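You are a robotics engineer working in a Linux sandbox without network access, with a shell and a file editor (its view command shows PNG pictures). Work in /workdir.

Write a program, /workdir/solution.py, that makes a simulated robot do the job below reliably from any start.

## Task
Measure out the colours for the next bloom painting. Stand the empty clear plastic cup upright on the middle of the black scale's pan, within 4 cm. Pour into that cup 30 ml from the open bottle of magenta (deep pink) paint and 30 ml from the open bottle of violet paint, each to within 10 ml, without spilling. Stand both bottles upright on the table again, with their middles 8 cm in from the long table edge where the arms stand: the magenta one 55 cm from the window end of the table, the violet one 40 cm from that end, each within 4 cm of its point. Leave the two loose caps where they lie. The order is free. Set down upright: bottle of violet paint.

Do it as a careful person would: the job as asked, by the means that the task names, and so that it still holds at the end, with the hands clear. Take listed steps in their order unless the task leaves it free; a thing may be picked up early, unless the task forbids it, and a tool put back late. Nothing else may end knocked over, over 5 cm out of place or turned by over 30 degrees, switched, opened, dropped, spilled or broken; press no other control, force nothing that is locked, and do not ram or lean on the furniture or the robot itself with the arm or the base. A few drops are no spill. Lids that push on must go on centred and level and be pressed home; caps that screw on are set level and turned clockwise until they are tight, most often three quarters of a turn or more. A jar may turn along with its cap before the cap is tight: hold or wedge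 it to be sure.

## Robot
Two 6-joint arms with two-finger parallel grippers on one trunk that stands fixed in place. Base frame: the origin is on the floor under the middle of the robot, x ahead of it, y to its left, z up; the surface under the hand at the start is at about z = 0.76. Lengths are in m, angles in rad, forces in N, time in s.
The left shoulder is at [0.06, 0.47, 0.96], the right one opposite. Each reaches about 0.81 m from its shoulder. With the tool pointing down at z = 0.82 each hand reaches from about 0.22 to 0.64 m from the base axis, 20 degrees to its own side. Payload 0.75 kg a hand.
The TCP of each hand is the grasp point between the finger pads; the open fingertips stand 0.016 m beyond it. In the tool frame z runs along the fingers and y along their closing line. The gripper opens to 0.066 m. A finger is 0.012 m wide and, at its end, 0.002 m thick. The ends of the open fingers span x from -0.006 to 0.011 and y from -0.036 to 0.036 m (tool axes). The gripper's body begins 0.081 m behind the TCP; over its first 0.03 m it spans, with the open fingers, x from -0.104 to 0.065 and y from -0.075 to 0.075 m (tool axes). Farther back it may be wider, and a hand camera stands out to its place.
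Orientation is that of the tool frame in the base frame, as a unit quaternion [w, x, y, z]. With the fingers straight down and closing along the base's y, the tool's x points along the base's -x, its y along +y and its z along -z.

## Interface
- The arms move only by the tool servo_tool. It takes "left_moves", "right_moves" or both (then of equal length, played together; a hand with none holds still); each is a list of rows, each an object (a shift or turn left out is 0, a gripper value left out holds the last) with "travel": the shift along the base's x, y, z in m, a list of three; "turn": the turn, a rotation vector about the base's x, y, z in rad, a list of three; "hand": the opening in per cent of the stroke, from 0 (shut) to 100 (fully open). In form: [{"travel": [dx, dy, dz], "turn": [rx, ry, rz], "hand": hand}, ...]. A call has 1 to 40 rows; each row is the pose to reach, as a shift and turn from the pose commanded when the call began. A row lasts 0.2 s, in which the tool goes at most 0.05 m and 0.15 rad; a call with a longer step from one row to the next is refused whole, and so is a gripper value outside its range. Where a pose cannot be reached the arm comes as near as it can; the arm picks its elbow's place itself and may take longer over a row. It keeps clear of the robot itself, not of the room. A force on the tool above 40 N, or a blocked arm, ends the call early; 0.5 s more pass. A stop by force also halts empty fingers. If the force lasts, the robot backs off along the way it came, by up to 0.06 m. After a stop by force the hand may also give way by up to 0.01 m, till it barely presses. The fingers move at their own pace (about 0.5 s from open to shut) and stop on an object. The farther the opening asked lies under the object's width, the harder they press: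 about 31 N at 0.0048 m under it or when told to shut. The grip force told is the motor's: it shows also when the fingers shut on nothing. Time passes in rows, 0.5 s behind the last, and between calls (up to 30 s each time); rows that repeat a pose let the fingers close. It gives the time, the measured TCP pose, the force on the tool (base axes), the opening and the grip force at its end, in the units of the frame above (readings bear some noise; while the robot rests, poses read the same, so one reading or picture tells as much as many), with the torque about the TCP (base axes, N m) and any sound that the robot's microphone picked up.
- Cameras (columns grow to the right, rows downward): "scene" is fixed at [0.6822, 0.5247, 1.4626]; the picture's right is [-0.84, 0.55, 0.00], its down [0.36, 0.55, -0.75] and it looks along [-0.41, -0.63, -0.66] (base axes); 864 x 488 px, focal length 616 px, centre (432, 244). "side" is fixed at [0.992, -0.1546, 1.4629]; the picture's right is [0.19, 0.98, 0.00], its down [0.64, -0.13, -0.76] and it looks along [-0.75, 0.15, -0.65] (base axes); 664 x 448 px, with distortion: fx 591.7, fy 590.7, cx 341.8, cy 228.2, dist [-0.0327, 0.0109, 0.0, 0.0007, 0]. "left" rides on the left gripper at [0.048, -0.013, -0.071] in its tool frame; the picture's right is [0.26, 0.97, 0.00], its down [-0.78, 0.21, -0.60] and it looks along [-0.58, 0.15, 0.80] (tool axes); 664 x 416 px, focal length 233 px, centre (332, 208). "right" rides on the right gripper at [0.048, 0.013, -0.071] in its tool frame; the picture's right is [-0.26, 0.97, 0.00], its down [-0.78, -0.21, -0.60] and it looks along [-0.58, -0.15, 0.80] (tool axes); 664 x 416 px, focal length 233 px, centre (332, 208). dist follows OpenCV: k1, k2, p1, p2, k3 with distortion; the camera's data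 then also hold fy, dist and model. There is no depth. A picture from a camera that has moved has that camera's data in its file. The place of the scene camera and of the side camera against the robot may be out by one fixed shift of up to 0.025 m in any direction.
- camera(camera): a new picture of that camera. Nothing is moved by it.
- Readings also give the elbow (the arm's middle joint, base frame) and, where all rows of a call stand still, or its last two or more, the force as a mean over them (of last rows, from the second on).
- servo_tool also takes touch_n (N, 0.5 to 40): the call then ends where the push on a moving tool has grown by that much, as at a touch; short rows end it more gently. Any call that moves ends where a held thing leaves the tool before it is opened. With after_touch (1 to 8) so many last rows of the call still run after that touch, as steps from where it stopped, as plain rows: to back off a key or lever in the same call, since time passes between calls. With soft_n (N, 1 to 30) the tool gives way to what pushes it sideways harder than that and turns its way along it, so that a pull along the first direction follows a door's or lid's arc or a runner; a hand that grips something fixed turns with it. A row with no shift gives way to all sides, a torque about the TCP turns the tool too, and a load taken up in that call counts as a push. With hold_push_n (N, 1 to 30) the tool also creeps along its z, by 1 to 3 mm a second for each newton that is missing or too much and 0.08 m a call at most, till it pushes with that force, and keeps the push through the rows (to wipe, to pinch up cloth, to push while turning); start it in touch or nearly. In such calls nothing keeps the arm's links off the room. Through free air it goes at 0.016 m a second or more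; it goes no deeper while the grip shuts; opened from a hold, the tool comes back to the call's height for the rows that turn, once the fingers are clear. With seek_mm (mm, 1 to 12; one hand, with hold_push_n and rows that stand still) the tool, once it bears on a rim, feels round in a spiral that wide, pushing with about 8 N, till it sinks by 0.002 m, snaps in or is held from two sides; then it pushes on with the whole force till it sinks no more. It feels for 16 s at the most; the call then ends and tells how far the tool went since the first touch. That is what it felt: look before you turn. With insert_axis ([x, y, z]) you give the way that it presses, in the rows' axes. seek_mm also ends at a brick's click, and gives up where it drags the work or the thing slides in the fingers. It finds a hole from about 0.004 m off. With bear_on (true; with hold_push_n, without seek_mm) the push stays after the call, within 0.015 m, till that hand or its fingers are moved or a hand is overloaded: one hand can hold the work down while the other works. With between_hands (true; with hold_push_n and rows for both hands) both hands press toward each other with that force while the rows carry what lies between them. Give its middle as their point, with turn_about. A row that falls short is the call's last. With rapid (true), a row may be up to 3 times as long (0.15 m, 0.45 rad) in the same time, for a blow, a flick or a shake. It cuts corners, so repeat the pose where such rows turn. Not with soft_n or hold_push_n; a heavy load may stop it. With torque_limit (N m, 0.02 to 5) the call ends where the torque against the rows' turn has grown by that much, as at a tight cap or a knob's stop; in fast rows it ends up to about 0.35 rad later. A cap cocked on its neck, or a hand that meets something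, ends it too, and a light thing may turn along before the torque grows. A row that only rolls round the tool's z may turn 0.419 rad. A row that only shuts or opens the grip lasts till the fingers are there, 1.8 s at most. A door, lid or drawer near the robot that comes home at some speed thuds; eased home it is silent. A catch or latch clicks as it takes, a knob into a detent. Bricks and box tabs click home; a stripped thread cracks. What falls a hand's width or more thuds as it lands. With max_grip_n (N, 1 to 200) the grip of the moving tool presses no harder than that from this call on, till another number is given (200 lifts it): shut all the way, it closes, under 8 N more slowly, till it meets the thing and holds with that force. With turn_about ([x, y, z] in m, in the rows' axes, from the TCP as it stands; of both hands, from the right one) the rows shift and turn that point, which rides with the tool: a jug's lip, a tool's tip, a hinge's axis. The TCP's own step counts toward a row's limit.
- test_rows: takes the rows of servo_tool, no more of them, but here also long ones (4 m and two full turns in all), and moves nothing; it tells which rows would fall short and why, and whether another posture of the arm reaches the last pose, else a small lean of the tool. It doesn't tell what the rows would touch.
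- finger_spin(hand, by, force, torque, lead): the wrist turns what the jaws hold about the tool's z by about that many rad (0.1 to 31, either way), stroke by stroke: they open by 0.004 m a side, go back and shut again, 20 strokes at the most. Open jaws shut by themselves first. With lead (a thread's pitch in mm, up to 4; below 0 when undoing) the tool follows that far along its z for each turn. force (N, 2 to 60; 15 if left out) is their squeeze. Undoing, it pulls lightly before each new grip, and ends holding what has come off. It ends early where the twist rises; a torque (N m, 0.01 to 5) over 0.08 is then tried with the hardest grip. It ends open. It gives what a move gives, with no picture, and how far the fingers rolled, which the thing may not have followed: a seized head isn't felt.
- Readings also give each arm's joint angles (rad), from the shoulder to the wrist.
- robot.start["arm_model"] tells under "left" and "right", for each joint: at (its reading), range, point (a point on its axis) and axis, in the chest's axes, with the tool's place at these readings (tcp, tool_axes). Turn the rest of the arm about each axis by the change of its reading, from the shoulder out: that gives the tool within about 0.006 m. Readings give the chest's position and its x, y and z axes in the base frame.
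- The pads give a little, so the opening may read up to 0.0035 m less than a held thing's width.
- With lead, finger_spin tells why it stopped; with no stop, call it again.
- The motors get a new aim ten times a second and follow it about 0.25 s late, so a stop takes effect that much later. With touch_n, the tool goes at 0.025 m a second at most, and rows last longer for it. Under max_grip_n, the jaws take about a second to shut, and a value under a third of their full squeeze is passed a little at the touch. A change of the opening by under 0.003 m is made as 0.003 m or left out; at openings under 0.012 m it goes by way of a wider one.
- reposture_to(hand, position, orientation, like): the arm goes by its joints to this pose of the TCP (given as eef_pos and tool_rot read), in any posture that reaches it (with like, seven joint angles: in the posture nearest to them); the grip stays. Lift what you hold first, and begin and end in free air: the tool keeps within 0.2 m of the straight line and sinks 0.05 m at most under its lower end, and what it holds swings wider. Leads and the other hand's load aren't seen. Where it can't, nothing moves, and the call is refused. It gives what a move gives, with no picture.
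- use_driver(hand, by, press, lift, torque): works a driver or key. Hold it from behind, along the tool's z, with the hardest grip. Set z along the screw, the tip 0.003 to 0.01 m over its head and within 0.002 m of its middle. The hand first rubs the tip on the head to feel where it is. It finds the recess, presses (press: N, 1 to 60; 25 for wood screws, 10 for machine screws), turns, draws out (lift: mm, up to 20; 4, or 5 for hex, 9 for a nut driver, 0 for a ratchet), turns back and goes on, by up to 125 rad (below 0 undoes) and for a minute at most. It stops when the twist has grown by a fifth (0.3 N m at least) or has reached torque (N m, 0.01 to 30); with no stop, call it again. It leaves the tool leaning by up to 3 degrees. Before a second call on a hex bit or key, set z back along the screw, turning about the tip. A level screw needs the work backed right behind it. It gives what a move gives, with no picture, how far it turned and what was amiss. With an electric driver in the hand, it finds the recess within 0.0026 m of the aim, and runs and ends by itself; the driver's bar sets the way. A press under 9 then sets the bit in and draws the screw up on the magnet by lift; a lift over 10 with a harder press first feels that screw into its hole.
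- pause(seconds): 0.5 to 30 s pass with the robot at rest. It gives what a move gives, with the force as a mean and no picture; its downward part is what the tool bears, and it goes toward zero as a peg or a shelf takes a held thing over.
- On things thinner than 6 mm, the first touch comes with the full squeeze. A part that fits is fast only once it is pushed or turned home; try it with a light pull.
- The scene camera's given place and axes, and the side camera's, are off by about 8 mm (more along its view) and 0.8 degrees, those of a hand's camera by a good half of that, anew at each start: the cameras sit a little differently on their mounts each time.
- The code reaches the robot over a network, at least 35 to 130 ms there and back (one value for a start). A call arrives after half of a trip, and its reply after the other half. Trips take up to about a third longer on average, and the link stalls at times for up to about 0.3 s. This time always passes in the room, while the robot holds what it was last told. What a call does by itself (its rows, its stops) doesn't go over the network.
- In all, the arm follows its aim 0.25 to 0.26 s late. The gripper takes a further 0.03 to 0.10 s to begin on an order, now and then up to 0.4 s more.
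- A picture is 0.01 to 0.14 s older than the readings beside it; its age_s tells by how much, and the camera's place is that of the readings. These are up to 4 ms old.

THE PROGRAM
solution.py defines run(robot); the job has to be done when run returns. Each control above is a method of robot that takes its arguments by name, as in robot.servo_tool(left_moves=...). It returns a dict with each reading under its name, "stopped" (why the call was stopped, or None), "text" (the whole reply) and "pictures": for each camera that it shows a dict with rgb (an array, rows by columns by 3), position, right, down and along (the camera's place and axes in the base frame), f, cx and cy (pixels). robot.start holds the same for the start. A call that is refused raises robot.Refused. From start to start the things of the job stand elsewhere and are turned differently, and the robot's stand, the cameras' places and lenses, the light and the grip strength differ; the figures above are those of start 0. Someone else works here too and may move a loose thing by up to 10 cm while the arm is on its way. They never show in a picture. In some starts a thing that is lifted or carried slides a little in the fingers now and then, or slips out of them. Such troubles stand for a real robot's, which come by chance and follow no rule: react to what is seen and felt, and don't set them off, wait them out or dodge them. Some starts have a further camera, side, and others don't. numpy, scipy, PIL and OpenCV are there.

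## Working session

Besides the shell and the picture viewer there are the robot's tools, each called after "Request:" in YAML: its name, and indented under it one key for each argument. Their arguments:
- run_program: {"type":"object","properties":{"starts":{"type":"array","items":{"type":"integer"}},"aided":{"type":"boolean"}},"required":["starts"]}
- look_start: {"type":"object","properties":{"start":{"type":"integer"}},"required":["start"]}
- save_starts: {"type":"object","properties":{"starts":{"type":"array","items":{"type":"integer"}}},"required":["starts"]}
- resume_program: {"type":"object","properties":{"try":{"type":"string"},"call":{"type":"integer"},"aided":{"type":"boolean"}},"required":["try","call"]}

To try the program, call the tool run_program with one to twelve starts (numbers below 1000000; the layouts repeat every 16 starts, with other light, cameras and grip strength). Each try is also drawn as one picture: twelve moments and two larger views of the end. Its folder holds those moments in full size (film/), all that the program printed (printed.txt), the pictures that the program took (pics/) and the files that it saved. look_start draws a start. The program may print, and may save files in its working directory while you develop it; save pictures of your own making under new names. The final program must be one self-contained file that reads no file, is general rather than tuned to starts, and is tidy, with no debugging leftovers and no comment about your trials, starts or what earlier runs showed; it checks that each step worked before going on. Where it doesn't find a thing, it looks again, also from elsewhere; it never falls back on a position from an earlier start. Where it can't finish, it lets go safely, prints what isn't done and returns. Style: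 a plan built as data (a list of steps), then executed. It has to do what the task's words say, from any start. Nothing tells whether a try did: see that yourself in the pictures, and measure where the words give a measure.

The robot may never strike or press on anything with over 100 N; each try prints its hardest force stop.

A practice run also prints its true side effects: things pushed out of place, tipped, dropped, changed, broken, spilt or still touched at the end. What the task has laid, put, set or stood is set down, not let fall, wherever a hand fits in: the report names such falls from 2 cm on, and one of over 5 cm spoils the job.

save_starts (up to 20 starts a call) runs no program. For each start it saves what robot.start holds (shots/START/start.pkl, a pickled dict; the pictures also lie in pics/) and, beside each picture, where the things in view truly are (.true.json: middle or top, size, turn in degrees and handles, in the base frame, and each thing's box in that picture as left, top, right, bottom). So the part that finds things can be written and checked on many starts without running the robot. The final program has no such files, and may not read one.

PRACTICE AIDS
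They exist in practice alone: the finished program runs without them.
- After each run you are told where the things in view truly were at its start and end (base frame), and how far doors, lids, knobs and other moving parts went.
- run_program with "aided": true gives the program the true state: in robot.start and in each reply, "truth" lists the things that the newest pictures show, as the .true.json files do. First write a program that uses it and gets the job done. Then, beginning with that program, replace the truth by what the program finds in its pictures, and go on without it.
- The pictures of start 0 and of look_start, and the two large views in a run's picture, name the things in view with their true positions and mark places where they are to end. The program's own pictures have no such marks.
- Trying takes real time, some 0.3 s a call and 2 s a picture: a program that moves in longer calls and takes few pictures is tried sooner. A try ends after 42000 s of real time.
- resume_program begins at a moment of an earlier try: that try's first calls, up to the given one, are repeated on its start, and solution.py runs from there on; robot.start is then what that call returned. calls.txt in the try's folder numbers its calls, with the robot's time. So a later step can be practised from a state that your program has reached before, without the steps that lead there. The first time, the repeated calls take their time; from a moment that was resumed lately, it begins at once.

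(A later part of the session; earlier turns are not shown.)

```bash
cd /workdir; cat src/p2.py
```

```text
# ------------------------------------------------------------------- vision


class View:
    """One picture as a pinhole camera, with the layers in which outlines are sought."""

    def __init__(self, name, picture):
        self.name = name
        self.blockers = np.zeros((0, 4))                       # spheres that stand in the way
        self.tool, self.opening, self.covers = None, 0.0, []   # of a hand's camera: the hand, and its fingers as polygons
        axes = np.column_stack([picture[k] for k in ("right", "down", "along")])
        self.pose = Pose(np.array(picture["position"], float), Rotation.from_matrix(axes).as_matrix())
        self.focal = np.array([picture["f"], picture.get("fy") or picture["f"]], float)
        self.centre = np.array([picture["cx"], picture["cy"]], float) - 0.5
        rgb = np.ascontiguousarray(picture["rgb"])
        if picture.get("dist") is not None:
            K = np.array([[self.focal[0], 0, self.centre[0]], [0, self.focal[1], self.centre[1]], [0, 0, 1]])
            maps = cv2.initUndistortRectifyMap(K, np.array(picture["dist"], float), None, K, rgb.shape[1::-1], cv2.CV_32FC1)
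            rgb = cv2.remap(rgb, *maps, cv2.INTER_LINEAR, borderMode=cv2.BORDER_REPLICATE)
        self.rgb, self.size, self._layers = rgb, np.array(rgb.shape[1::-1]), {}

    def white(self):
        """The colour of the table and walls in this picture."""
        px = self.rgb[::4, ::4].reshape(-1, 3).astype(np.float32) + 1
        high, low = px.max(1), px.min(1)
        pale = px[(low > 0.7 * high) & (high < 252)]
        pale = pale if len(pale) > 50 else px
        level = pale.sum(1)
        return np.median(pale[level >= np.percentile(level, 80)], axis=0)

    def layer(self, name):
        if name not in self._layers:
            r, g, b = cv2.split(self.rgb.astype(np.float32) / self.white())
            if name == "grey":
                image = (r + g + b) / 3
            elif name == "pale":
                image = np.maximum(np.minimum(np.minimum(r, g), b) - 0.4, 0)
            else:
                hue = np.degrees(np.arctan2(cv2.blur(b - g, (3, 3)), cv2.blur(r - g, (3, 3))))
                image = np.maximum(b - g, 0) * np.interp(hue, PAINT_HUES[name], [0, 1, 1, 0]).astype(np.float32)
            self._layers[name] = image
        return self._layers[name]

    def project(self, points):
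        c = (points - self.pose.p) @ self.pose.R
        return c[..., :2] / np.maximum(c[..., 2:], 1e-3) * self.focal + self.centre

    def shows(self, pixels, border=3):
        return ((pixels >= border) & (pixels <= self.size - 1 - border)).all(-1)

    def sample(self, layer, pixels):
        flat = np.clip(pixels, -1, 2000).astype(np.float32).reshape(-1, pixels.shape[-2], 2)
        values = cv2.remap(self.layer(layer), flat, None, cv2.INTER_LINEAR, borderMode=cv2.BORDER_REPLICATE)
        return values.reshape(pixels.shape[:-1])

    def hidden(self, points):
        """Which points lie behind the robot's plate, an arm or the camera's own fingers."""
        eye = self.pose.p
        share = (PLATFORM_TOP - eye[2]) / np.minimum(points[:, 2] - eye[2], -1e-6)
        behind = (share > 0) & (share < 1) & (eye[0] + share * (points[:, 0] - eye[0]) < PLATFORM_FRONT + 0.02)
        for polygon in self.covers:
            past_pads = np.abs((points - self.tool.p) @ self.tool.R[:, 1]) > self.opening / 2 + 0.004
            behind |= (depth_inside(polygon, self.project(points)) > 0) & (past_pads | (self.opening < 0.03))
        return behind | (sight_gaps(eye, points, self.blockers) < 0)


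def convex_outline(pixels):
    return pixels[cv2.convexHull(pixels.astype(np.float32), returnPoints=False)[:, 0]]


def depth_inside(polygon, pixels):
    """How far the pixels lie inside a convex polygon; negative outside."""
    normals = unit(np.roll(polygon, -1, axis=0) - polygon)[:, ::-1] * [1, -1]
    return ((polygon * normals).sum(1) - pixels @ normals.T).min(-1)


def sight_gaps(eye, points, spheres):
    """By how much the lines of sight from one eye or many to the points miss the spheres."""
    rays, to_centres = points - eye[..., None, :], spheres[:, :3] - eye[..., None, :]
    along = unit(rays) @ np.swapaxes(to_centres, -1, -2)
    miss = np.sqrt(np.maximum((to_centres ** 2).sum(-1)[..., None, :] - along ** 2, 0)) - spheres[:, 3]
    between = (along > 0) & (along < np.linalg.norm(rays, axis=-1)[..., None])
    return np.where(between, miss, 1.0).min(-1, initial=1.0)


CELL = 0.04                                          # the side of the squares in which the table is searched
PAINT_HUES = {"magenta": (7, 14, 38, 46), "violet": (38, 48, 84, 96)}   # degrees in the (R - G, B - G) plane

# A part is a convex body or, if open, a line with its inside on the left. Its outline shows in one layer:
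# sign 1 where the inside is higher there, -1 where it is lower; contrast is a plain step. Sign 0 is for
# clear plastic, which dims a pale ground, though never to black, and greys a dark one.
Part = namedtuple("Part", "points layer sign contrast count closed", defaults=(True,))
Outline = namedtuple("Outline", "part points normals")
Sighting = namedtuple("Sighting", "view name pose points pixels normals score")


def rings(profile):
    angles = np.linspace(0, 2 * math.pi, 36, endpoint=False)
    return np.array([[r * math.cos(a), r * math.sin(a), z] for r, z in profile for a in angles])


def slab(length, width, corner, heights, centre=(0, 0)):
    arc = rings([(corner, z) for z in heights])
    reach = np.array([length / 2 - corner, width / 2 - corner, 0])
    return arc + np.where(arc >= 0, reach, -reach) + [centre[0], centre[1], 0]


def bottle_shape(colour):
    body = rings([(0.0235, 0), (BOTTLE_RADIUS, 0.003), (BOTTLE_RADIUS, 0.112), (0.0225, 0.1185), (0.0135, 0.128)])
    neck = rings([(0.012, 0.128), (0.012, BOTTLE_HEIGHT)])
    return [Part(body, colour, 1, 0.07, 56), Part(neck, colour, 1, 0.07, 20)]


SHAPES = {
    "magenta": bottle_shape("magenta"),
    "violet": bottle_shape("violet"),
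    "cup": [Part(rings([(CUP_FOOT, 0), (CUP_RIM, CUP_HEIGHT)]), "grey", 0, 0.07, 64)],
    "scale": [Part(slab(*SCALE_SIZE[:2], 0.02, (0.004, SCALE_SIZE[2])), "grey", -1, 0.2, 48),
              Part(slab(*DISPLAY_SIZE, 0.0001, DISPLAY[2:], DISPLAY[:2]), "grey", 1, 0.15, 24)],
    "edge": [Part(np.array([[0, y, 0], [0, y + 0.2, 0]]), "pale", 1, 0.15, 10, False) for y in np.arange(-0.5, 0.4, 0.2)],
}


def fingertip_shape(hand, opening):
    """The silhouettes of both fingertips in the hand's own camera."""
    parts = []
    for side in (-1, 1):
        outer = [0.0035, 0.0127, -0.022] if side == SIDE[hand] else [0.003, 0.0152, -0.022]
        front, back = np.array([0.0088, opening / 2 - 0.0007, 0.016]), np.array([-0.0021, opening / 2, 0.016])
        line = np.array([front + outer, front, back, back + [-0.0065, 0, -0.035]]) * [1, side, 1]
        parts.append(Part(line[::-side], "grey", -1, 0.15, 36, False))
    return parts


def outlines(view, parts, pose):
    """Evenly spread points on the silhouette of each part, with their outward normals in the picture."""
    found, hulls = [], []
    for part in parts:
        world = placed(pose, part.points)
        if ((world - view.pose.p) @ view.pose.R[:, 2]).min() < 0.015:
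            continue
        pixels = view.project(world)
        order = np.arange(len(pixels))
        if part.closed:
            order = cv2.convexHull(pixels.astype(np.float32), returnPoints=False)[:, 0]
            order = np.append(order, order[0])
        steps = np.diff(pixels[order], axis=0)
        run = np.concatenate([[0], np.cumsum(np.linalg.norm(steps, axis=1) + 1e-9)])
        at = np.interp((np.arange(part.count) + 0.5) / part.count * run[-1], run, np.arange(len(run)))
        i = at.astype(int)
        points = part.points[order[i]] + (at - i)[:, None] * (part.points[order[i + 1]] - part.points[order[i]])
        found.append(Outline(part, points, unit(steps[i])[:, ::-1] * [1, -1]))
        hulls.append(pixels[order[:-1]])
    visible = []
    for own, (part, points, normals) in enumerate(found):
        world = placed(pose, points)
        keep = ~view.hidden(world)
        for other, hull in enumerate(hulls):
            if other != own and part.closed and found[other].part.sign == part.sign:
                keep &= depth_inside(hull, view.project(world)) < -1
        if keep.any():
            visible.append(Outline(part, points[keep], normals[keep]))
    return visible


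def step_strength(part, inside, outside):
    step = (inside - outside) / part.contrast
    if part.sign:
        return step * part.sign
    step = np.where(outside > 0.55, -step, np.where(outside < 0.25, step, np.abs(step)))
    return step * np.clip((inside / np.maximum(outside, 0.01) - 0.35) / 0.1, 0, 1)


def outline_scores(view, parts, pose, shifts, gap=2.0):
    """How much of the outline shows (0 to 1) when the thing is shifted by each of the shifts."""
    total, count = np.zeros(len(shifts)), np.zeros(len(shifts))
    for part, points, normals in outlines(view, parts, pose):
        pixels = view.project(placed(pose, points) + shifts[:, None])
        seen = view.shows(pixels)
        inside, outside, before, after = (view.sample(part.layer, pixels + gap * way)
                                          for way in (-normals, normals, normals[:, ::-1] * [1, -1], normals[:, ::-1] * [-1, 1]))
        if part.layer in PAINTS:
            inside, outside, before, after = np.minimum([inside, outside, before, after], 1.3 * part.contrast)
        strength = step_strength(part, inside, outside) - 0.5 * np.maximum(np.abs(before - after) / part.contrast - 0.6, 0)
        total += (np.clip(strength, -0.5, 1) * seen).sum(1)
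        count += seen.sum(1)
    return total / np.maximum(count, 0.6 * sum(part.count for part in parts))


def edge_matches(view, parts, pose, reach):
    """For the outline's points, the nearest clear edge within reach pixels: points, pixels and normals."""
    matches = [(np.zeros((0, 3)), np.zeros((0, 2)), np.zeros((0, 2)))]
    offsets = np.arange(-reach - 2, reach + 2.1, 0.5)
    for part, points, normals in outlines(view, parts, pose):
        pixels = view.project(placed(pose, points))
        line = pixels[:, None] + offsets[:, None] * normals[:, None]
        across = (normals[:, ::-1] * [1, -1])[:, None]
        profile = gaussian_filter1d(sum(view.sample(part.layer, line + k * across) for k in (-1, 0, 1)) / 3, 1.2, axis=1)
        strength = step_strength(part, profile[:, :-6], profile[:, 6:])
        middle = strength[:, 1:-1]
        peaks = (middle >= strength[:, :-2]) & (middle > strength[:, 2:]) & (middle > 0.4)
        merit = peaks * np.sqrt(np.clip(middle, 0, 4)) * np.exp(-0.5 * (offsets[4:-4] / reach) ** 2)
        best, rows = merit.argmax(1), np.arange(len(points))
        before, top, after = (strength[rows, best + k] for k in range(3))
        offset = offsets[best + 4] + 0.25 * (before - after) / np.minimum(before - 2 * top + after, -1e-6)
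        edges = pixels + offset[:, None] * normals
        good = (merit.max(1) > 0) & view.shows(edges) & view.shows(pixels)
        matches.append((points[good], edges[good], normals[good]))
    return [np.concatenate(column) for column in zip(*matches)]


def doubt(xy=0.0, z=0.0, tilt=0.0, yaw=0.0):
    """Standard deviations of a pose (turn, then shift); tilt and yaw are in degrees."""
    return np.maximum([math.radians(tilt), math.radians(tilt), math.radians(yaw), xy, xy, z], 1e-6)


def adjust(sightings, things, cameras=None, rounds=6, start=None):
    """Poses of things and cameras that best explain the sightings.

    things maps names and cameras maps views to (expected pose, doubt); other views count as exact."""
    priors = {**things, **(cameras or {})}
    poses = {key: pose for key, (pose, _) in priors.items()}
    poses.update(start or {})
    slot = {key: slice(6 * k, 6 * k + 6) for k, key in enumerate(priors)}
    sigma = np.concatenate([spread for _, spread in priors.values()])
    for k in range(rounds):
        H = np.eye(len(sigma))
        g = np.concatenate([np.concatenate([turn_vector(poses[key].R @ pose.R.T), poses[key].p - pose.p])
                            for key, (pose, _) in priors.items()]) / sigma
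        for s in sightings:
            thing, camera = poses[s.name], poses.get(s.view, s.view.pose)
            world = placed(thing, s.points)
            c = (world - camera.p) @ camera.R
            depth = np.maximum(c[:, 2:], 1e-3)
            error = ((c[:, :2] / depth * s.view.focal + s.view.centre - s.pixels) * s.normals).sum(1)
            pull = s.normals * s.view.focal / depth
            pull = np.column_stack([pull, -(pull * c[:, :2] / depth).sum(1)]) @ camera.R.T
            J = np.zeros((len(world), len(sigma)))
            J[:, slot[s.name]] = np.hstack([np.cross(world - thing.p, pull), pull])
            if s.view in slot:
                J[:, slot[s.view]] = -np.hstack([np.cross(world - camera.p, pull), pull])
            J *= sigma
            weight = 0.5 / (1 + (error / (1.2 * 1.6 ** max(rounds - 3 - k, 0))) ** 2)
            H += J.T @ (J * weight[:, None])
            g += J.T @ (error * weight)
        change = -np.linalg.solve(H, g) * sigma
        for key, part in slot.items():
            poses[key] = Pose(poses[key].p + change[part][3:], turn(change[part][:3]) @ poses[key].R)
    return poses


def fit(view, name, pose, spread, reaches=(7, 4, 2.5), parts=None):
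    """Settles a thing's outline on the edges in one picture."""
    parts = parts or SHAPES[name]
    prior = {name: (pose, spread)}
    for reach in reaches:
        sighting = Sighting(view, name, pose, *edge_matches(view, parts, pose, reach), 0.0)
        pose = adjust([sighting], prior, rounds=4, start={name: pose})[name]
    points, pixels, normals = edge_matches(view, parts, pose, 2)
    score = float(outline_scores(view, parts, pose, np.zeros((1, 3)), 1.5)[0])
    return Sighting(view, name, pose, points, pixels, normals, score)


def grid(*ticks):
    return np.stack(np.meshgrid(*ticks, indexing="ij"), axis=-1).reshape(-1, len(ticks))


def ticks(half, step):
    count = int(half / step + 0.5)
    return step * np.arange(-count, count + 1)


def best_fits(view, name, hits, spread, keep):
    """Fits the best few of the hits (score, pose) and gives the sightings, best first."""
    found = []
    for score, pose in sorted(hits, key=lambda hit: -hit[0])[:keep]:
        if score > 0.12:
            reach = np.clip(0.007 * view.focal[0] / np.linalg.norm(pose.p - view.pose.p), 5, 12)
            found.append(fit(view, name, pose, spread, (reach, 0.6 * reach, 2.5)))
    return sorted(found, key=lambda sighting: -sighting.score)


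def search(view, name, guesses, spread):
    """Sightings of a thing that stands within half a cell of any of the guesses."""
    hits = []
    for pose in guesses:
        if any(view.shows(view.project(placed(pose, part.points)), -20).any() for part in SHAPES[name]):
            step = ticks(CELL / 2, float(np.clip(3 * np.linalg.norm(pose.p - view.pose.p) / view.focal[0], 0.002, 0.004)))
            shifts = grid(step, step, [0])
            scores = outline_scores(view, SHAPES[name], pose, shifts)
            hits.append((scores.max(), shifted(pose, shifts[scores.argmax()])))
    return best_fits(view, name, hits, spread, keep=6)


def track(view, name, guess, radius, spread):
    """Sightings of a thing that is within radius of the guess in any direction."""
    ray = placed(guess, SHAPES[name][0].points).mean(0) - view.pose.p
    across = unit(np.cross(view.pose.R[:, 1], ray))
    pixel = np.linalg.norm(ray) / view.focal[0]
    step = ticks(radius, max(2.5 * pixel, radius / 12))
    sideways = grid(step, step) @ np.array([across, np.cross(unit(ray), across)])
    hits = []
    for depth in ticks(radius, 0.07 * np.linalg.norm(ray)):
        shifts = sideways + depth * unit(ray)
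        scores = outline_scores(view, SHAPES[name], guess, shifts, 0.8 * (step[1] - step[0]) / pixel)
        hits.append((scores.max(), shifted(guess, shifts[scores.argmax()])))
    return best_fits(view, name, hits, spread, keep=2)


def between_fingers(view, name, grasp, play):
    """The score and the pose in the tool's frame of a thing that can only slide and swivel on the pads, and shift across by play."""
    shifts, swivels = grid(ticks(0.02, 0.002), ticks(play, 0.002), ticks(0.014, 0.002)), np.radians(ticks(16, 4))
    poses = [chain(Pose(np.zeros(3), about(1, swivel)), grasp) for swivel in swivels]
    scores = np.array([outline_scores(view, SHAPES[name], chain(view.tool, pose), shifts @ view.tool.R.T, 5 if name in PAINTS else 2.5)
                       for pose in poses])
    scores -= 4 * np.linalg.norm(shifts, axis=1) + 0.4 * np.abs(swivels)[:, None]
    weights = np.exp((scores - scores.max()) / 0.015)
    weights /= weights.sum()
    return scores.max(), chain(Pose(weights.sum(0) @ shifts, about(1, weights.sum(1) @ swivels)), grasp)


def cells(pose, radius):
    step = ticks(radius, CELL)
    return [shifted(pose, shift) for shift in grid(step, step, [0]) if np.linalg.norm(shift) <= radius + CELL / 2]


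def end_lines(view, edge, places):
    """How clearly a dark line runs across the table at each of the places along its edge."""
    points = placed(edge, grid(np.linspace(0.015, 0.15, 12), places, [0]))
    pixels = view.project(points)
    seen = view.shows(pixels) & ~view.hidden(points) & ((points - view.pose.p) @ view.pose.R[:, 2] > 0)
    grey = np.where(seen, view.sample("grey", pixels), np.nan).reshape(12, -1)
    grey = gaussian_filter1d(grey, 1, axis=1)
    valley = np.minimum(np.roll(grey, 7, axis=1), np.roll(grey, -7, axis=1)) - grey
    return np.median(np.nan_to_num(valley), axis=0)


FONT = """
 ++###+  |   +++   |  +###+  |  +###+  |    +++  | ++++++  |  +###+  |+######+ |  +###+  |  +##+   |         |
 +#####+ | +###+   | ###+##+ | ###+##+ |    ###  | ######+ | +#####+ |++++++## | ###+##+ | ###+##+ |         |
+##  +#+ |+#+##+   | ##   ## |+##   ## |   ####  | ##      | ##   ++ |     +#+ |+##   ## |+##   ## |         |
+#+   ## |   +#+   |      ## |      ## |  +#+##  |+#+      | #+      |     ##  |+#+   ## |+#+   ## | +###++#+|
+#+   ##+|   +#+   |     +## |     ##+ |  #+ ##  |+##+##+  |+#+ ++   |    ##+  | ##+ ##+ |+#+   ##+| ##+ +###|
##+   ##+|   +#+   |    +##+ |   ###+  | ##  ##  |+######+ |+######+ |    ##   | +#####  | ##  +##+| ##   +##|
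##+   ##+|   +#+   |   +##+  |   +###+ |+#   ##  | +    ## |+##   ## |   ##+   | ##+ +#+ | +######+|+##    ##|
+#+   ##+|   +#+   |  +##    |      ## |##   ##+ |      ## |+#+   ##+|   ##    |+#+   ## |   ++ ## |+##    ##|
+##   ## |   +#+   | +##     |++    ##+|########+|      ## | ##   ## |  +#+    |##+   ##+|      ## | ##   +##|
 ##++##+ |   +#+   | ##+     |+##  +## |     ##+ |+#+  +## | ##+  ## |  ##+    |+#+   ## | #+  +#+ | ##+  +##|
 +#####+ |+####### |+#######+| ######+ |     ##  | ######  | +#####+ |  ##+    | ######+ | +####+  | +###+###|
  ++++   | +++++++ |++++++++ |  +++++  |     ++  |  ++++   |   ++++  |  ++     |  +++++  |  ++++   |      +##|
"""
FONT_DOT, FONT_TOP = 0.00131, 0.0098                 # a dot's size, and how far the text rises over the display's middle


@lru_cache
def display_texts():
    """The display's look for each weight in grams at several blurs, as vectors to correlate with."""
    dots = np.array([[max(" +#".find(c), 0) / 2 for c in line] for line in FONT.strip("\n").split("\n")], np.float32)
    glyphs = [np.kron(dots[:, k:k + 9], np.ones((2, 2))) for k in range(0, dots.shape[1], 10)]
    texts = []
    for grams in range(150):
        text = np.hstack([glyphs[int(digit)] for digit in str(grams)] + [np.zeros((24, 10)), glyphs[10]])
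        text = np.pad(text, ((0, 0), ((84 - text.shape[1]) // 2,) * 2))
        texts.append([cv2.GaussianBlur(text, (0, 0), blur, borderType=cv2.BORDER_CONSTANT).ravel() for blur in (1.2, 2, 3)])
    return unit(np.array(texts) - np.mean(texts, axis=-1, keepdims=True)).astype(np.float32)


def read_display(view, scale):
    """How well each whole number of grams matches the display (-1 to 1)."""
    scale = fit(view, "scale", scale, doubt(0.004, 0.003, 1, 1), (4, 2), SHAPES["scale"][1:]).pose
    rows, columns = FONT_TOP - (np.arange(30) - 2.5) * FONT_DOT / 2, (44.5 - np.arange(90)) * FONT_DOT / 2
    patch = view.sample("grey", view.project(placed(scale, DISPLAY + grid(rows, columns, [0])))).reshape(30, 90)
    ink = 1 - patch / np.maximum(cv2.blur(cv2.dilate(patch, np.ones((11, 11))), (9, 9)), 0.05)
    windows = sliding_window_view(ink, (24, 84)).reshape(-1, 24 * 84)
    return (display_texts() @ unit(windows - windows.mean(1, keepdims=True)).T).max(axis=(1, 2))
```

```bash
cd /workdir; cat src/p3.py src/p4.py
```

```text
# ------------------------------------------------------------------ the map

SURE = {"scale": 0.5, "cup": 0.55, "magenta": 0.42, "violet": 0.42, "edge": 0.45}     # least share of an outline that shows
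LEGIBLE = 0.8                                        # least match of the display with a weight
WORK_AREA = grid(np.arange(0.22, 0.6, CELL), np.arange(-0.46, 0.56, CELL))
END_GAP = 0.01                                       # the dark line lies this far past the table's end, at the wall
HAND_DOUBT = doubt(0.008, 0.008, 2.5, 2.5)           # of a hand, against its readings
FIXED_DOUBT, TRUED_DOUBT = doubt(0.018, 0.018, 0.8, 0.8), doubt(0.002, 0.002, 0.1, 0.1)


class Eyes:
    """The cameras, and the map of where the things are."""

    def __init__(self, robot, arms):
        self.robot, self.arms = robot, arms
        self.fixed = [camera for camera in robot.start["pictures"] if camera not in SIDE]
        self.where, self.trued, self.corner = {}, {}, None
        self.mount, self.mount_errors = {}, {hand: [] for hand in SIDE}

    def view(self, camera):
        view = View(camera, self.robot.camera(camera=camera)["pictures"][camera])
        view.blockers = np.vstack([arm.spheres() for arm in self.arms.values() if arm.hand != camera])
        view.pose = self.trued.get(camera, view.pose)
        if camera in SIDE:
            arm = self.arms[camera]
            self.mount.setdefault(camera, chain(inverse(arm.pose), view.pose))
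            view.tool = chain(view.pose, inverse(self.mount[camera]))
            if arm.opening > 0.9 * FULL_OPENING and len(self.mount_errors[camera]) < 8:
                self.check_mount(view, arm)
            view.pose, view.opening = chain(view.tool, self.camera_in_tool(camera)), arm.opening
            view.covers = [convex_outline(view.project(placed(view.tool, hull))) for hull in both_fingers(FINGER_HULL, arm.opening)]
        return view

    def check_mount(self, view, arm):
        """Notes how far the camera sits off its given place, from where it sees the open fingertips."""
        parts, step = fingertip_shape(arm.hand, arm.opening), ticks(0.012, 0.002)
        shifts = grid(step, step, step) @ view.tool.R.T
        scores = outline_scores(view, parts, view.tool, shifts, 3) - 300 * (shifts ** 2).sum(1)
        seen = fit(view, "fingers", shifted(view.tool, shifts[scores.argmax()]), doubt(0.01, 0.01), parts=parts)
        if seen.score > 0.5:
            self.mount_errors[arm.hand].append((view.tool.p - seen.pose.p) @ view.tool.R)

    def camera_in_tool(self, hand):
        return shifted(self.mount[hand], np.median(self.mount_errors[hand] or [np.zeros(3)], axis=0))

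    def is_held(self, name):
        return any(arm.load == name for arm in self.arms.values())

    def inside_scale(self, pose):
        """How far a place lies inside the scale's outline; negative outside."""
        if "scale" not in self.where:
            return -1.0
        return (np.array(SCALE_SIZE[:2]) / 2 - np.abs(chain(inverse(self.where["scale"]), pose).p[:2])).min()

    def has_room(self, name, pose):
        """Whether a cup or a bottle could stand there, beside what has been found before it."""
        if name in ("scale", "edge"):
            return True
        bottles = [self.where[other] for other in PAINTS if other in self.where and other != name and not self.is_held(other)]
        return abs(self.inside_scale(pose)) > 0.01 and all(np.linalg.norm((bottle.p - pose.p)[:2]) > 0.05 for bottle in bottles)

    def settled(self, name, pose):
        """The pose of a thing that stands at this place, on the table or on the scale."""
        height = TABLE_Z + (PAN[2] if name not in ("scale", "edge") and self.inside_scale(pose) > 0 else 0)
        return standing(*pose.p[:2], height, math.atan2(pose.R[1, 0], pose.R[0, 0]))

    def place_of(self, sighting):
        """Where the line of sight puts a thing, given what it stands on."""
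        if self.is_held(sighting.name):
            return sighting.pose
        middle = placed(sighting.pose, SHAPES[sighting.name][0].points).mean(0)
        ray, rise = middle - sighting.view.pose.p, self.settled(sighting.name, sighting.pose).p[2] - sighting.pose.p[2]
        return self.settled(sighting.name, shifted(sighting.pose, ray * rise / min(ray[2], -0.05)))

    def freedom(self, name, view=None):
        """How far a thing's pose may give way to its outline: in the map, or as one untrued camera sees it."""
        yaw = 10 if name in ("scale", "edge") else 0
        if self.is_held(name):
            return doubt(0.02, 0.02, 4, 4)
        return doubt(0.05, 0, 0, yaw) if view is None else doubt(0.03, 0.015, 3, yaw)

    def searches(self, name):
        """Ever wider sets of places at which to seek a thing."""
        if name == "edge":
            yield [standing(x, 0, yaw=yaw) for x in np.arange(0.18, 0.4, CELL) for yaw in np.radians(ticks(6, 1))]
            return
        if name in self.where:
            yield cells(self.where[name], 0.12)
        for yaw in [0] + (sorted(range(-168, 181, 12), key=abs)[1:] if name == "scale" else []):
            yield [standing(x, y, yaw=math.radians(yaw)) for x, y in WORK_AREA]

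    def agreed(self, sightings):
        """The sure sightings, one of each view, that agree best about a thing's place."""
        sure = [s for s in sightings if s.score >= SURE[s.name]]
        places = [self.place_of(s) for s in sure]
        best = []
        for centre in places:
            near = [s for s, place in zip(sure, places) if np.linalg.norm(chain(inverse(centre), place).p * self.extent(s.name)) < 0.05]
            near = list({s.view: s for s in sorted(near, key=lambda s: s.score)}.values())
            best = max(best, near, key=lambda group: sum(s.score - SURE[s.name] + 0.02 for s in group))
        return best

    @staticmethod
    def extent(name):
        return np.array([1, name != "edge", 1])

    def find(self, name, views, widely):
        found = []
        if name in self.where:
            found = self.agreed([s for view in views for s in track(view, name, self.where[name], 0.03, self.freedom(name, view))])
        for guesses in self.searches(name) if widely and not self.is_held(name) else ():
            if found:
                break
            guesses = [self.settled(name, guess) for guess in guesses]
            found = [s for view in views for s in search(view, name, guesses, self.freedom(name, view))]
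            found = self.agreed([s for s in found if self.has_room(name, self.place_of(s))])
        return found

    def locate(self, names, views, widely=True):
        """Brings the map up to date from these pictures and gives the names that were not seen."""
        cameras = {view: (view.pose, HAND_DOUBT if view.tool else TRUED_DOUBT if view.name in self.trued else FIXED_DOUBT) for view in views}
        things, sightings = {}, []

        def settle():
            poses = adjust(sightings, things, cameras, start={view: view.pose for view in views})
            self.where.update({name: poses[name] for name in things})
            for view in views:
                view.pose = poses[view]

        for name in names:
            found = self.find(name, views, widely)
            if found:
                expected = self.where[name] if self.is_held(name) else self.place_of(max(found, key=lambda s: s.score))
                things[name] = (expected, self.freedom(name))
                sightings += found
                settle()
        if things:
            closer = doubt(0.004, 0.002, 0.5, 0.5)
            sightings = [fit(view, name, self.where[name], closer, (4, 2.5)) for view in views for name in things]
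            sightings = [s for s in sightings if s.score >= SURE[s.name] - 0.1]
            settle()
        return [name for name in names if name not in {s.name for s in sightings}]

    def measure_table(self, views):
        """Finds the corner between the long edge and the window end, and keeps the fixed cameras as trued."""
        edge, places = self.where["edge"], np.arange(-0.9, -0.3, 0.002)
        lines = sum(gaussian_filter1d(np.clip(end_lines(view, edge, places), 0, 0.08), 2) for view in views)
        if lines.max() > 0.015:
            self.corner = shifted(edge, edge.R[:, 1] * (places[lines.argmax()] + END_GAP))
            self.trued = {view.name: view.pose for view in views if not view.tool}

    def true_tool(self, view):
        """Where a hand truly is, going by its camera's place once that is trued."""
        return chain(view.pose, inverse(self.camera_in_tool(view.name)))

    def seen_ahead(self, arm, name, expected):
        """The pose in the tool's frame of a thing that the hand is closing in on, or None."""
        view = self.view(arm.hand)
        found = track(view, name, expected, 0.03, doubt(0.02, 0.02, 5))
        return chain(inverse(view.tool), found[0].pose) if found and found[0].score >= SURE[name] - 0.1 else None


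class Gauge:
    """The scale's display, as one camera that stands still sees it."""

    def __init__(self, eyes, cameras):
        self.eyes, trials = eyes, []
        for camera in cameras:
            view = eyes.view(camera)
            for sighting in track(view, "scale", eyes.where["scale"], 0.03, eyes.freedom("scale", view)):
                trials.append((read_display(view, sighting.pose).max(), camera, sighting.pose))
        match, self.camera, self.scale = max(trials, key=lambda trial: trial[0], default=(0, None, None))
        if match < LEGIBLE:
            raise Trouble("cannot read the scale")

    def grams(self):
        for _ in range(3):
            matches = read_display(self.eyes.view(self.camera), self.scale)
            if matches.max() >= LEGIBLE - 0.03:
                return int(matches.argmax())
        raise Trouble("cannot read the scale any more")

    def steady_grams(self):
        readings = [self.grams() for _ in range(3)]
        while np.ptp(readings[-3:]) > 0 and len(readings) < 15:
            readings.append(self.grams())
        return int(np.median(readings[-3:]))


# ----------------------------------------------------------- moving the arms

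FRICTION = np.array([0.003, 0.019, 0.0074, 0.003, 0.004, 0.003])    # rad by which a moving joint trails its order
SAG = np.array([0, 0.049, 0.010, 0.044, 0.029, 0])                  # rad for each metre of lever that the hand has on a joint
BOTTLE_SAG = np.array([0, 0.005, 0.005, 0.018, 0.017, 0])
STRAIGHT_WRIST = 0.3                                 # nearer to straight than this, the servo cannot steer the wrist


def between(a, b, shares):
    shares = np.asarray(shares)[:, None]
    return Pose(a.p + shares * (b.p - a.p), turn(shares * turn_vector(b.R @ a.R.T)) @ a.R)


def distance_and_angle(a, b):
    return np.linalg.norm(b.p - a.p, axis=-1), np.linalg.norm(turn_vector(b.R @ np.swapaxes(a.R, -1, -2)), axis=-1)


class Arm:
    """One arm, steered by its joint angles with allowance for their friction and sag."""

    def __init__(self, robot, hand, readings):
        self.robot, self.hand, self.readings = robot, hand, readings
        self.order = self.goal = self.joints
        self.lead, self.trim = np.zeros(6), np.zeros(6)
        self.in_step = False                         # whether order is what the robot itself holds as commanded
        self.load, self.grasp = None, None           # the name of the thing held, and its pose in the tool's frame

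    @property
    def joints(self):
        return joints_of(self.readings, self.hand)

    @property
    def pose(self):
        return tool_pose(self.readings, self.hand)

    @property
    def opening(self):
        return self.readings[self.hand + "_opening"]

    def spheres(self):
        return whole_arm_spheres(self.hand, self.joints, self.opening)

    def call(self, control, **arguments):
        try:
            reply = control(**arguments)
        except self.robot.Refused as refusal:
            raise Trouble(f"the {self.hand} arm refused a move: {refusal}")
        self.readings.update(reply)
        if reply["stopped"] or "out of reach" in reply["text"]:
            self.order = self.goal = self.joints
            self.in_step = False
            raise Trouble(f"the {self.hand} arm stopped short: {reply['stopped'] or 'out of reach'}")

    def send(self, orders, opening=None, limits=(0.045, 0.14), **options):
        """Plays the joint orders as rows of the servo, splitting any step that is too long for one row."""
        steps = [self.order]
        for order in orders:
            distance, angle = distance_and_angle(forward(self.hand, steps[-1]), forward(self.hand, order))
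            steps += list(np.linspace(steps[-1], order, int(max(distance / limits[0], angle / limits[1])) + 2)[1:])
        for first in range(1, len(steps), 40):
            base, poses = forward(self.hand, self.order), forward(self.hand, np.array(steps[first:first + 40]))
            rows = [{"travel": (p - base.p).tolist(), "turn": turn_vector(R @ base.R.T).tolist()} for p, R in zip(*poses)]
            if opening is not None:
                rows[0]["hand"] = opening
            self.order = steps[first:first + 40][-1]
            self.call(self.robot.servo_tool, **{self.hand + "_moves": rows}, **options)

    def order_for(self, joints):
        self.lead = np.clip(self.lead + (joints - self.goal) / 0.002, -1, 1)
        self.goal = joints
        levers = (forward(self.hand, joints + 0.001 * np.eye(6)).p[:, 2] - forward(self.hand, joints).p[2]) / 0.001
        return joints + levers * (SAG + BOTTLE_SAG * (self.load in PAINTS)) + FRICTION * self.lead + self.trim

    def follow(self, path, pace=1.0, opening=None):
        """Eases along a path of joint angles that begins where the arm is; pace 1 is 0.04 m or 0.12 rad a row at most."""
        if not np.isfinite(path).all() or np.abs(np.diff(path, axis=0)).max() > 1:
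            raise Trouble(f"the {self.hand} arm cannot follow the way")
        distance, angle = distance_and_angle(forward(self.hand, path[:-1]), forward(self.hand, path[1:]))
        lengths = np.max([distance / 0.04, angle / 0.12, np.abs(np.diff(path, axis=0)).max(1) / 0.2], axis=0) / pace
        run = np.concatenate([[0], np.cumsum(lengths + 1e-9)])
        count = int(run[-1]) + 4
        at = np.cumsum(np.minimum(np.minimum(np.arange(1, count + 1), np.arange(count, 0, -1)), 4))
        self.goal = path[0]
        rows = np.column_stack([np.interp(at / at[-1] * run[-1], run, joint) for joint in path.T])
        self.send([self.order_for(joints) for joints in rows], opening)
        self.trim = np.clip(self.trim + 0.4 * (self.goal - self.joints) * (np.abs(self.lead) > 0.99), -0.025, 0.025)

    def swing(self, target, opening=None):
        """Takes the empty hand to the target angles along a straight line of the joints."""
        if not self.in_step:
            self.reposture(self.joints)
        start = self.joints
        if start[4] * target[4] < 0:
            shares = np.clip((np.sign(start[4]) * STRAIGHT_WRIST * np.array([1, -1]) - start[4]) / (target[4] - start[4]), 0, 1)
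            before, after = start + shares[:, None] * (target - start)
            self.follow(np.linspace(start, before, 20), opening=opening)
            self.reposture(after)
        self.follow(np.linspace(self.joints, target, 20), opening=opening)

    def reposture(self, joints):
        self.order = self.order_for(joints)
        pose = forward(self.hand, self.order)
        self.call(self.robot.reposture_to, hand=self.hand, position=pose.p.tolist(),
                  orientation=np.roll(Rotation.from_matrix(pose.R).as_quat(), 1).tolist(), like=np.insert(self.order, 2, 0).tolist())
        self.in_step = True

    def line(self, target, pace=0.4):
        self.follow(backward(self.hand, between(self.pose, target, np.linspace(0, 1, 20)), self.joints[4]), pace)

    def reach(self, target, pace=0.4):
        """Goes straight to the target and makes good what friction leaves over."""
        for _ in range(3):
            self.line(target, pace)
            distance, angle = distance_and_angle(self.pose, target)
            if distance < 0.005 and angle < 0.035:
                break

    def roll(self, angle):
        """Turns the hand about its own axis with the last joint alone."""
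        self.send([self.order_for(self.goal + np.eye(6)[5] * SIDE[self.hand] * angle)], limits=(0.045, 0.4))

    def grip(self, opening, force=200):
        self.send([self.order] * 3, opening, max_grip_n=force)

    def touch_down(self, height):
        """Lowers the load, which hangs about that high, till the arm stays behind its goal because the load bears."""
        self.line(shifted(self.pose, -UP * max(height - 0.012, 0.004)), 0.25)
        start, lags = forward(self.hand, self.goal), []
        for depth in np.arange(0, 0.06, 0.004):
            goal = backward(self.hand, shifted(start, -UP * depth), self.joints[4])
            if depth:
                self.send([self.order_for(goal)])
            lags.append(self.pose.p[2] - forward(self.hand, goal).p[2])
            if lags[-1] > min(min(lags), 0.003) + 0.007:
                return
        raise Trouble(f"the {self.load} found nothing to stand on")


# ------------------------------------------------------------------ planning

LOW_THINGS, CLUTTER = 0.02, 0.055                    # heights over the table: scale and caps, tools that lie about
LOAD_SPHERES = {"cup": np.array([[0, 0, 0.028, 0.034], [0, 0, 0.052, 0.038]]),
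                **{paint: np.array([[0, 0, 0.024, 0.029], [0, 0, 0.06, 0.027], [0, 0, 0.098, 0.028], [0, 0, 0.135, 0.017]]) for paint in PAINTS}}
Room = namedtuple("Room", "floor wall posts spheres")


def gaps(room, spheres):
    """How far each sphere stays from everything in the room."""
    x, y, z, radius = np.moveaxis(spheres, -1, 0)
    beside = np.hypot(x[..., None] - room.posts[:, 0], y[..., None] - room.posts[:, 1]) - room.posts[:, 2]
    posts = np.hypot(np.maximum(beside, 0), np.maximum(z[..., None] - room.posts[:, 3], 0)).min(-1)
    others = (np.linalg.norm(spheres[..., None, :3] - room.spheres[:, :3], axis=-1) - room.spheres[:, 3]).min(-1, initial=1.0)
    platform = np.hypot(np.maximum(x - PLATFORM_FRONT, 0), np.maximum(z - PLATFORM_TOP, 0))
    return np.min([z - room.floor, y - room.wall, posts, others - 0.01, platform], axis=0) - radius


def margins(hand, joints, room, opening, load=None, may_straighten=False):
    """How much is to spare in each respect at each posture: 1 is plenty and 0 is nothing."""
    spheres = arm_spheres(hand, joints, opening)
    if load is not None:
        spheres = np.concatenate([spheres, moved_spheres(forward(hand, joints), load)], axis=-2)
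    bend = np.abs(joints[..., 4:5])
    parts = [(gaps(room, spheres) - 0.005) / 0.035, np.minimum(joints - JOINT_LOW, JOINT_HIGH - joints) / 0.3 - 0.2,
             (joints[..., 2:3] - 0.55) / 0.4, (1.85 - bend) / 0.3, (bend - STRAIGHT_WRIST) / 0.3 + 2 * may_straighten]
    return np.nan_to_num(np.concatenate(parts, axis=-1), nan=-9)


def strain(spare):
    """How awkward each posture is; 100 and more where it cannot be taken."""
    return (np.clip(1 - spare, 0, None) ** 2).sum(-1) + 100 * (spare.min(-1) < 0)


def easiest_way(ways, spare_of):
    """Of paths of joint angles that share their ends, the one that is short and has most to spare."""
    best, least = None, math.inf
    for way in ways:
        steps = np.linalg.norm(np.diff(way, axis=0) * [1.5, 1.5, 1.2, 0.5, 0.7, 0.4], axis=1)
        if steps.max() < 0.5 and steps.sum() < least:
            spare = spare_of(way)
            cost = (steps * (1 + strain(np.maximum(spare, 0))[1:])).sum()
            if cost < least and (spare >= np.minimum(np.minimum(spare[0], spare[-1]) - 0.1, 0)).all():
                best, least = way, cost
    return best


def swing_way(arm, target, room):
    """A way for the empty hand: straight lines of the joints, by one point between."""
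    start, random = arm.joints, np.random.default_rng(0)
    middles = (start + target) / 2 + random.normal(size=(200, 6)) * np.linspace(0, 0.7, 200)[:, None] * [0.6, 0.6, 0.6, 1, 1, 1]
    middles = [q for q in middles if abs(q[4]) > STRAIGHT_WRIST + 0.1] + [start + share * (target - start) for share in (0.02, 0.98)]
    ways = [np.vstack([np.linspace(start, q, 20), np.linspace(q, target, 20)[1:]]) for q in middles[::-1]]
    way = easiest_way(ways, lambda way: margins(arm.hand, way, room, FULL_OPENING, may_straighten=True))
    if way is None:
        raise Trouble(f"there is no free way for the {arm.hand} hand")
    return [target] if np.abs(way[19] - np.linspace(start, target, 51)).max(1).min() < 0.08 else [way[19], target]


def carry_way(arm, target, room):
    """A way for the loaded hand: straight lines of the tool by one pose between, with the load never tipped far."""
    start, random, shares = arm.pose, np.random.default_rng(0), np.linspace(0, 1, 20)
    halfway = between(start, target, [0.5])
    ways = []
    for spread in np.linspace(0, 1, 200):
        shift = random.normal(size=3) * spread * 0.09
        middle = Pose(halfway.p[0] + [shift[0], shift[1], abs(shift[2])], about(2, random.normal() * spread * 0.7) @ halfway.R[0])
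        legs = Pose(*map(np.concatenate, zip(between(start, middle, shares), between(middle, target, shares[1:]))))
        uprightness = (legs.R @ arm.grasp.R)[:, 2, 2]
        if uprightness.min() > min(uprightness[0], uprightness[-1]) - 0.02:
            ways.append(backward(arm.hand, legs, arm.joints[4]))
    load = moved_spheres(arm.grasp, LOAD_SPHERES[arm.load])
    way = easiest_way(ways, lambda way: margins(arm.hand, way, room, arm.opening, load))
    if way is None:
        raise Trouble(f"there is no free way to carry the {arm.load}")
    return way


def pointing(yaw, pitch):
    """The tool's axes when it points that way, pitched down, with the fingers side by side."""
    return about(2, yaw) @ about(1, pitch) @ WRIST_TO_TOOL
```

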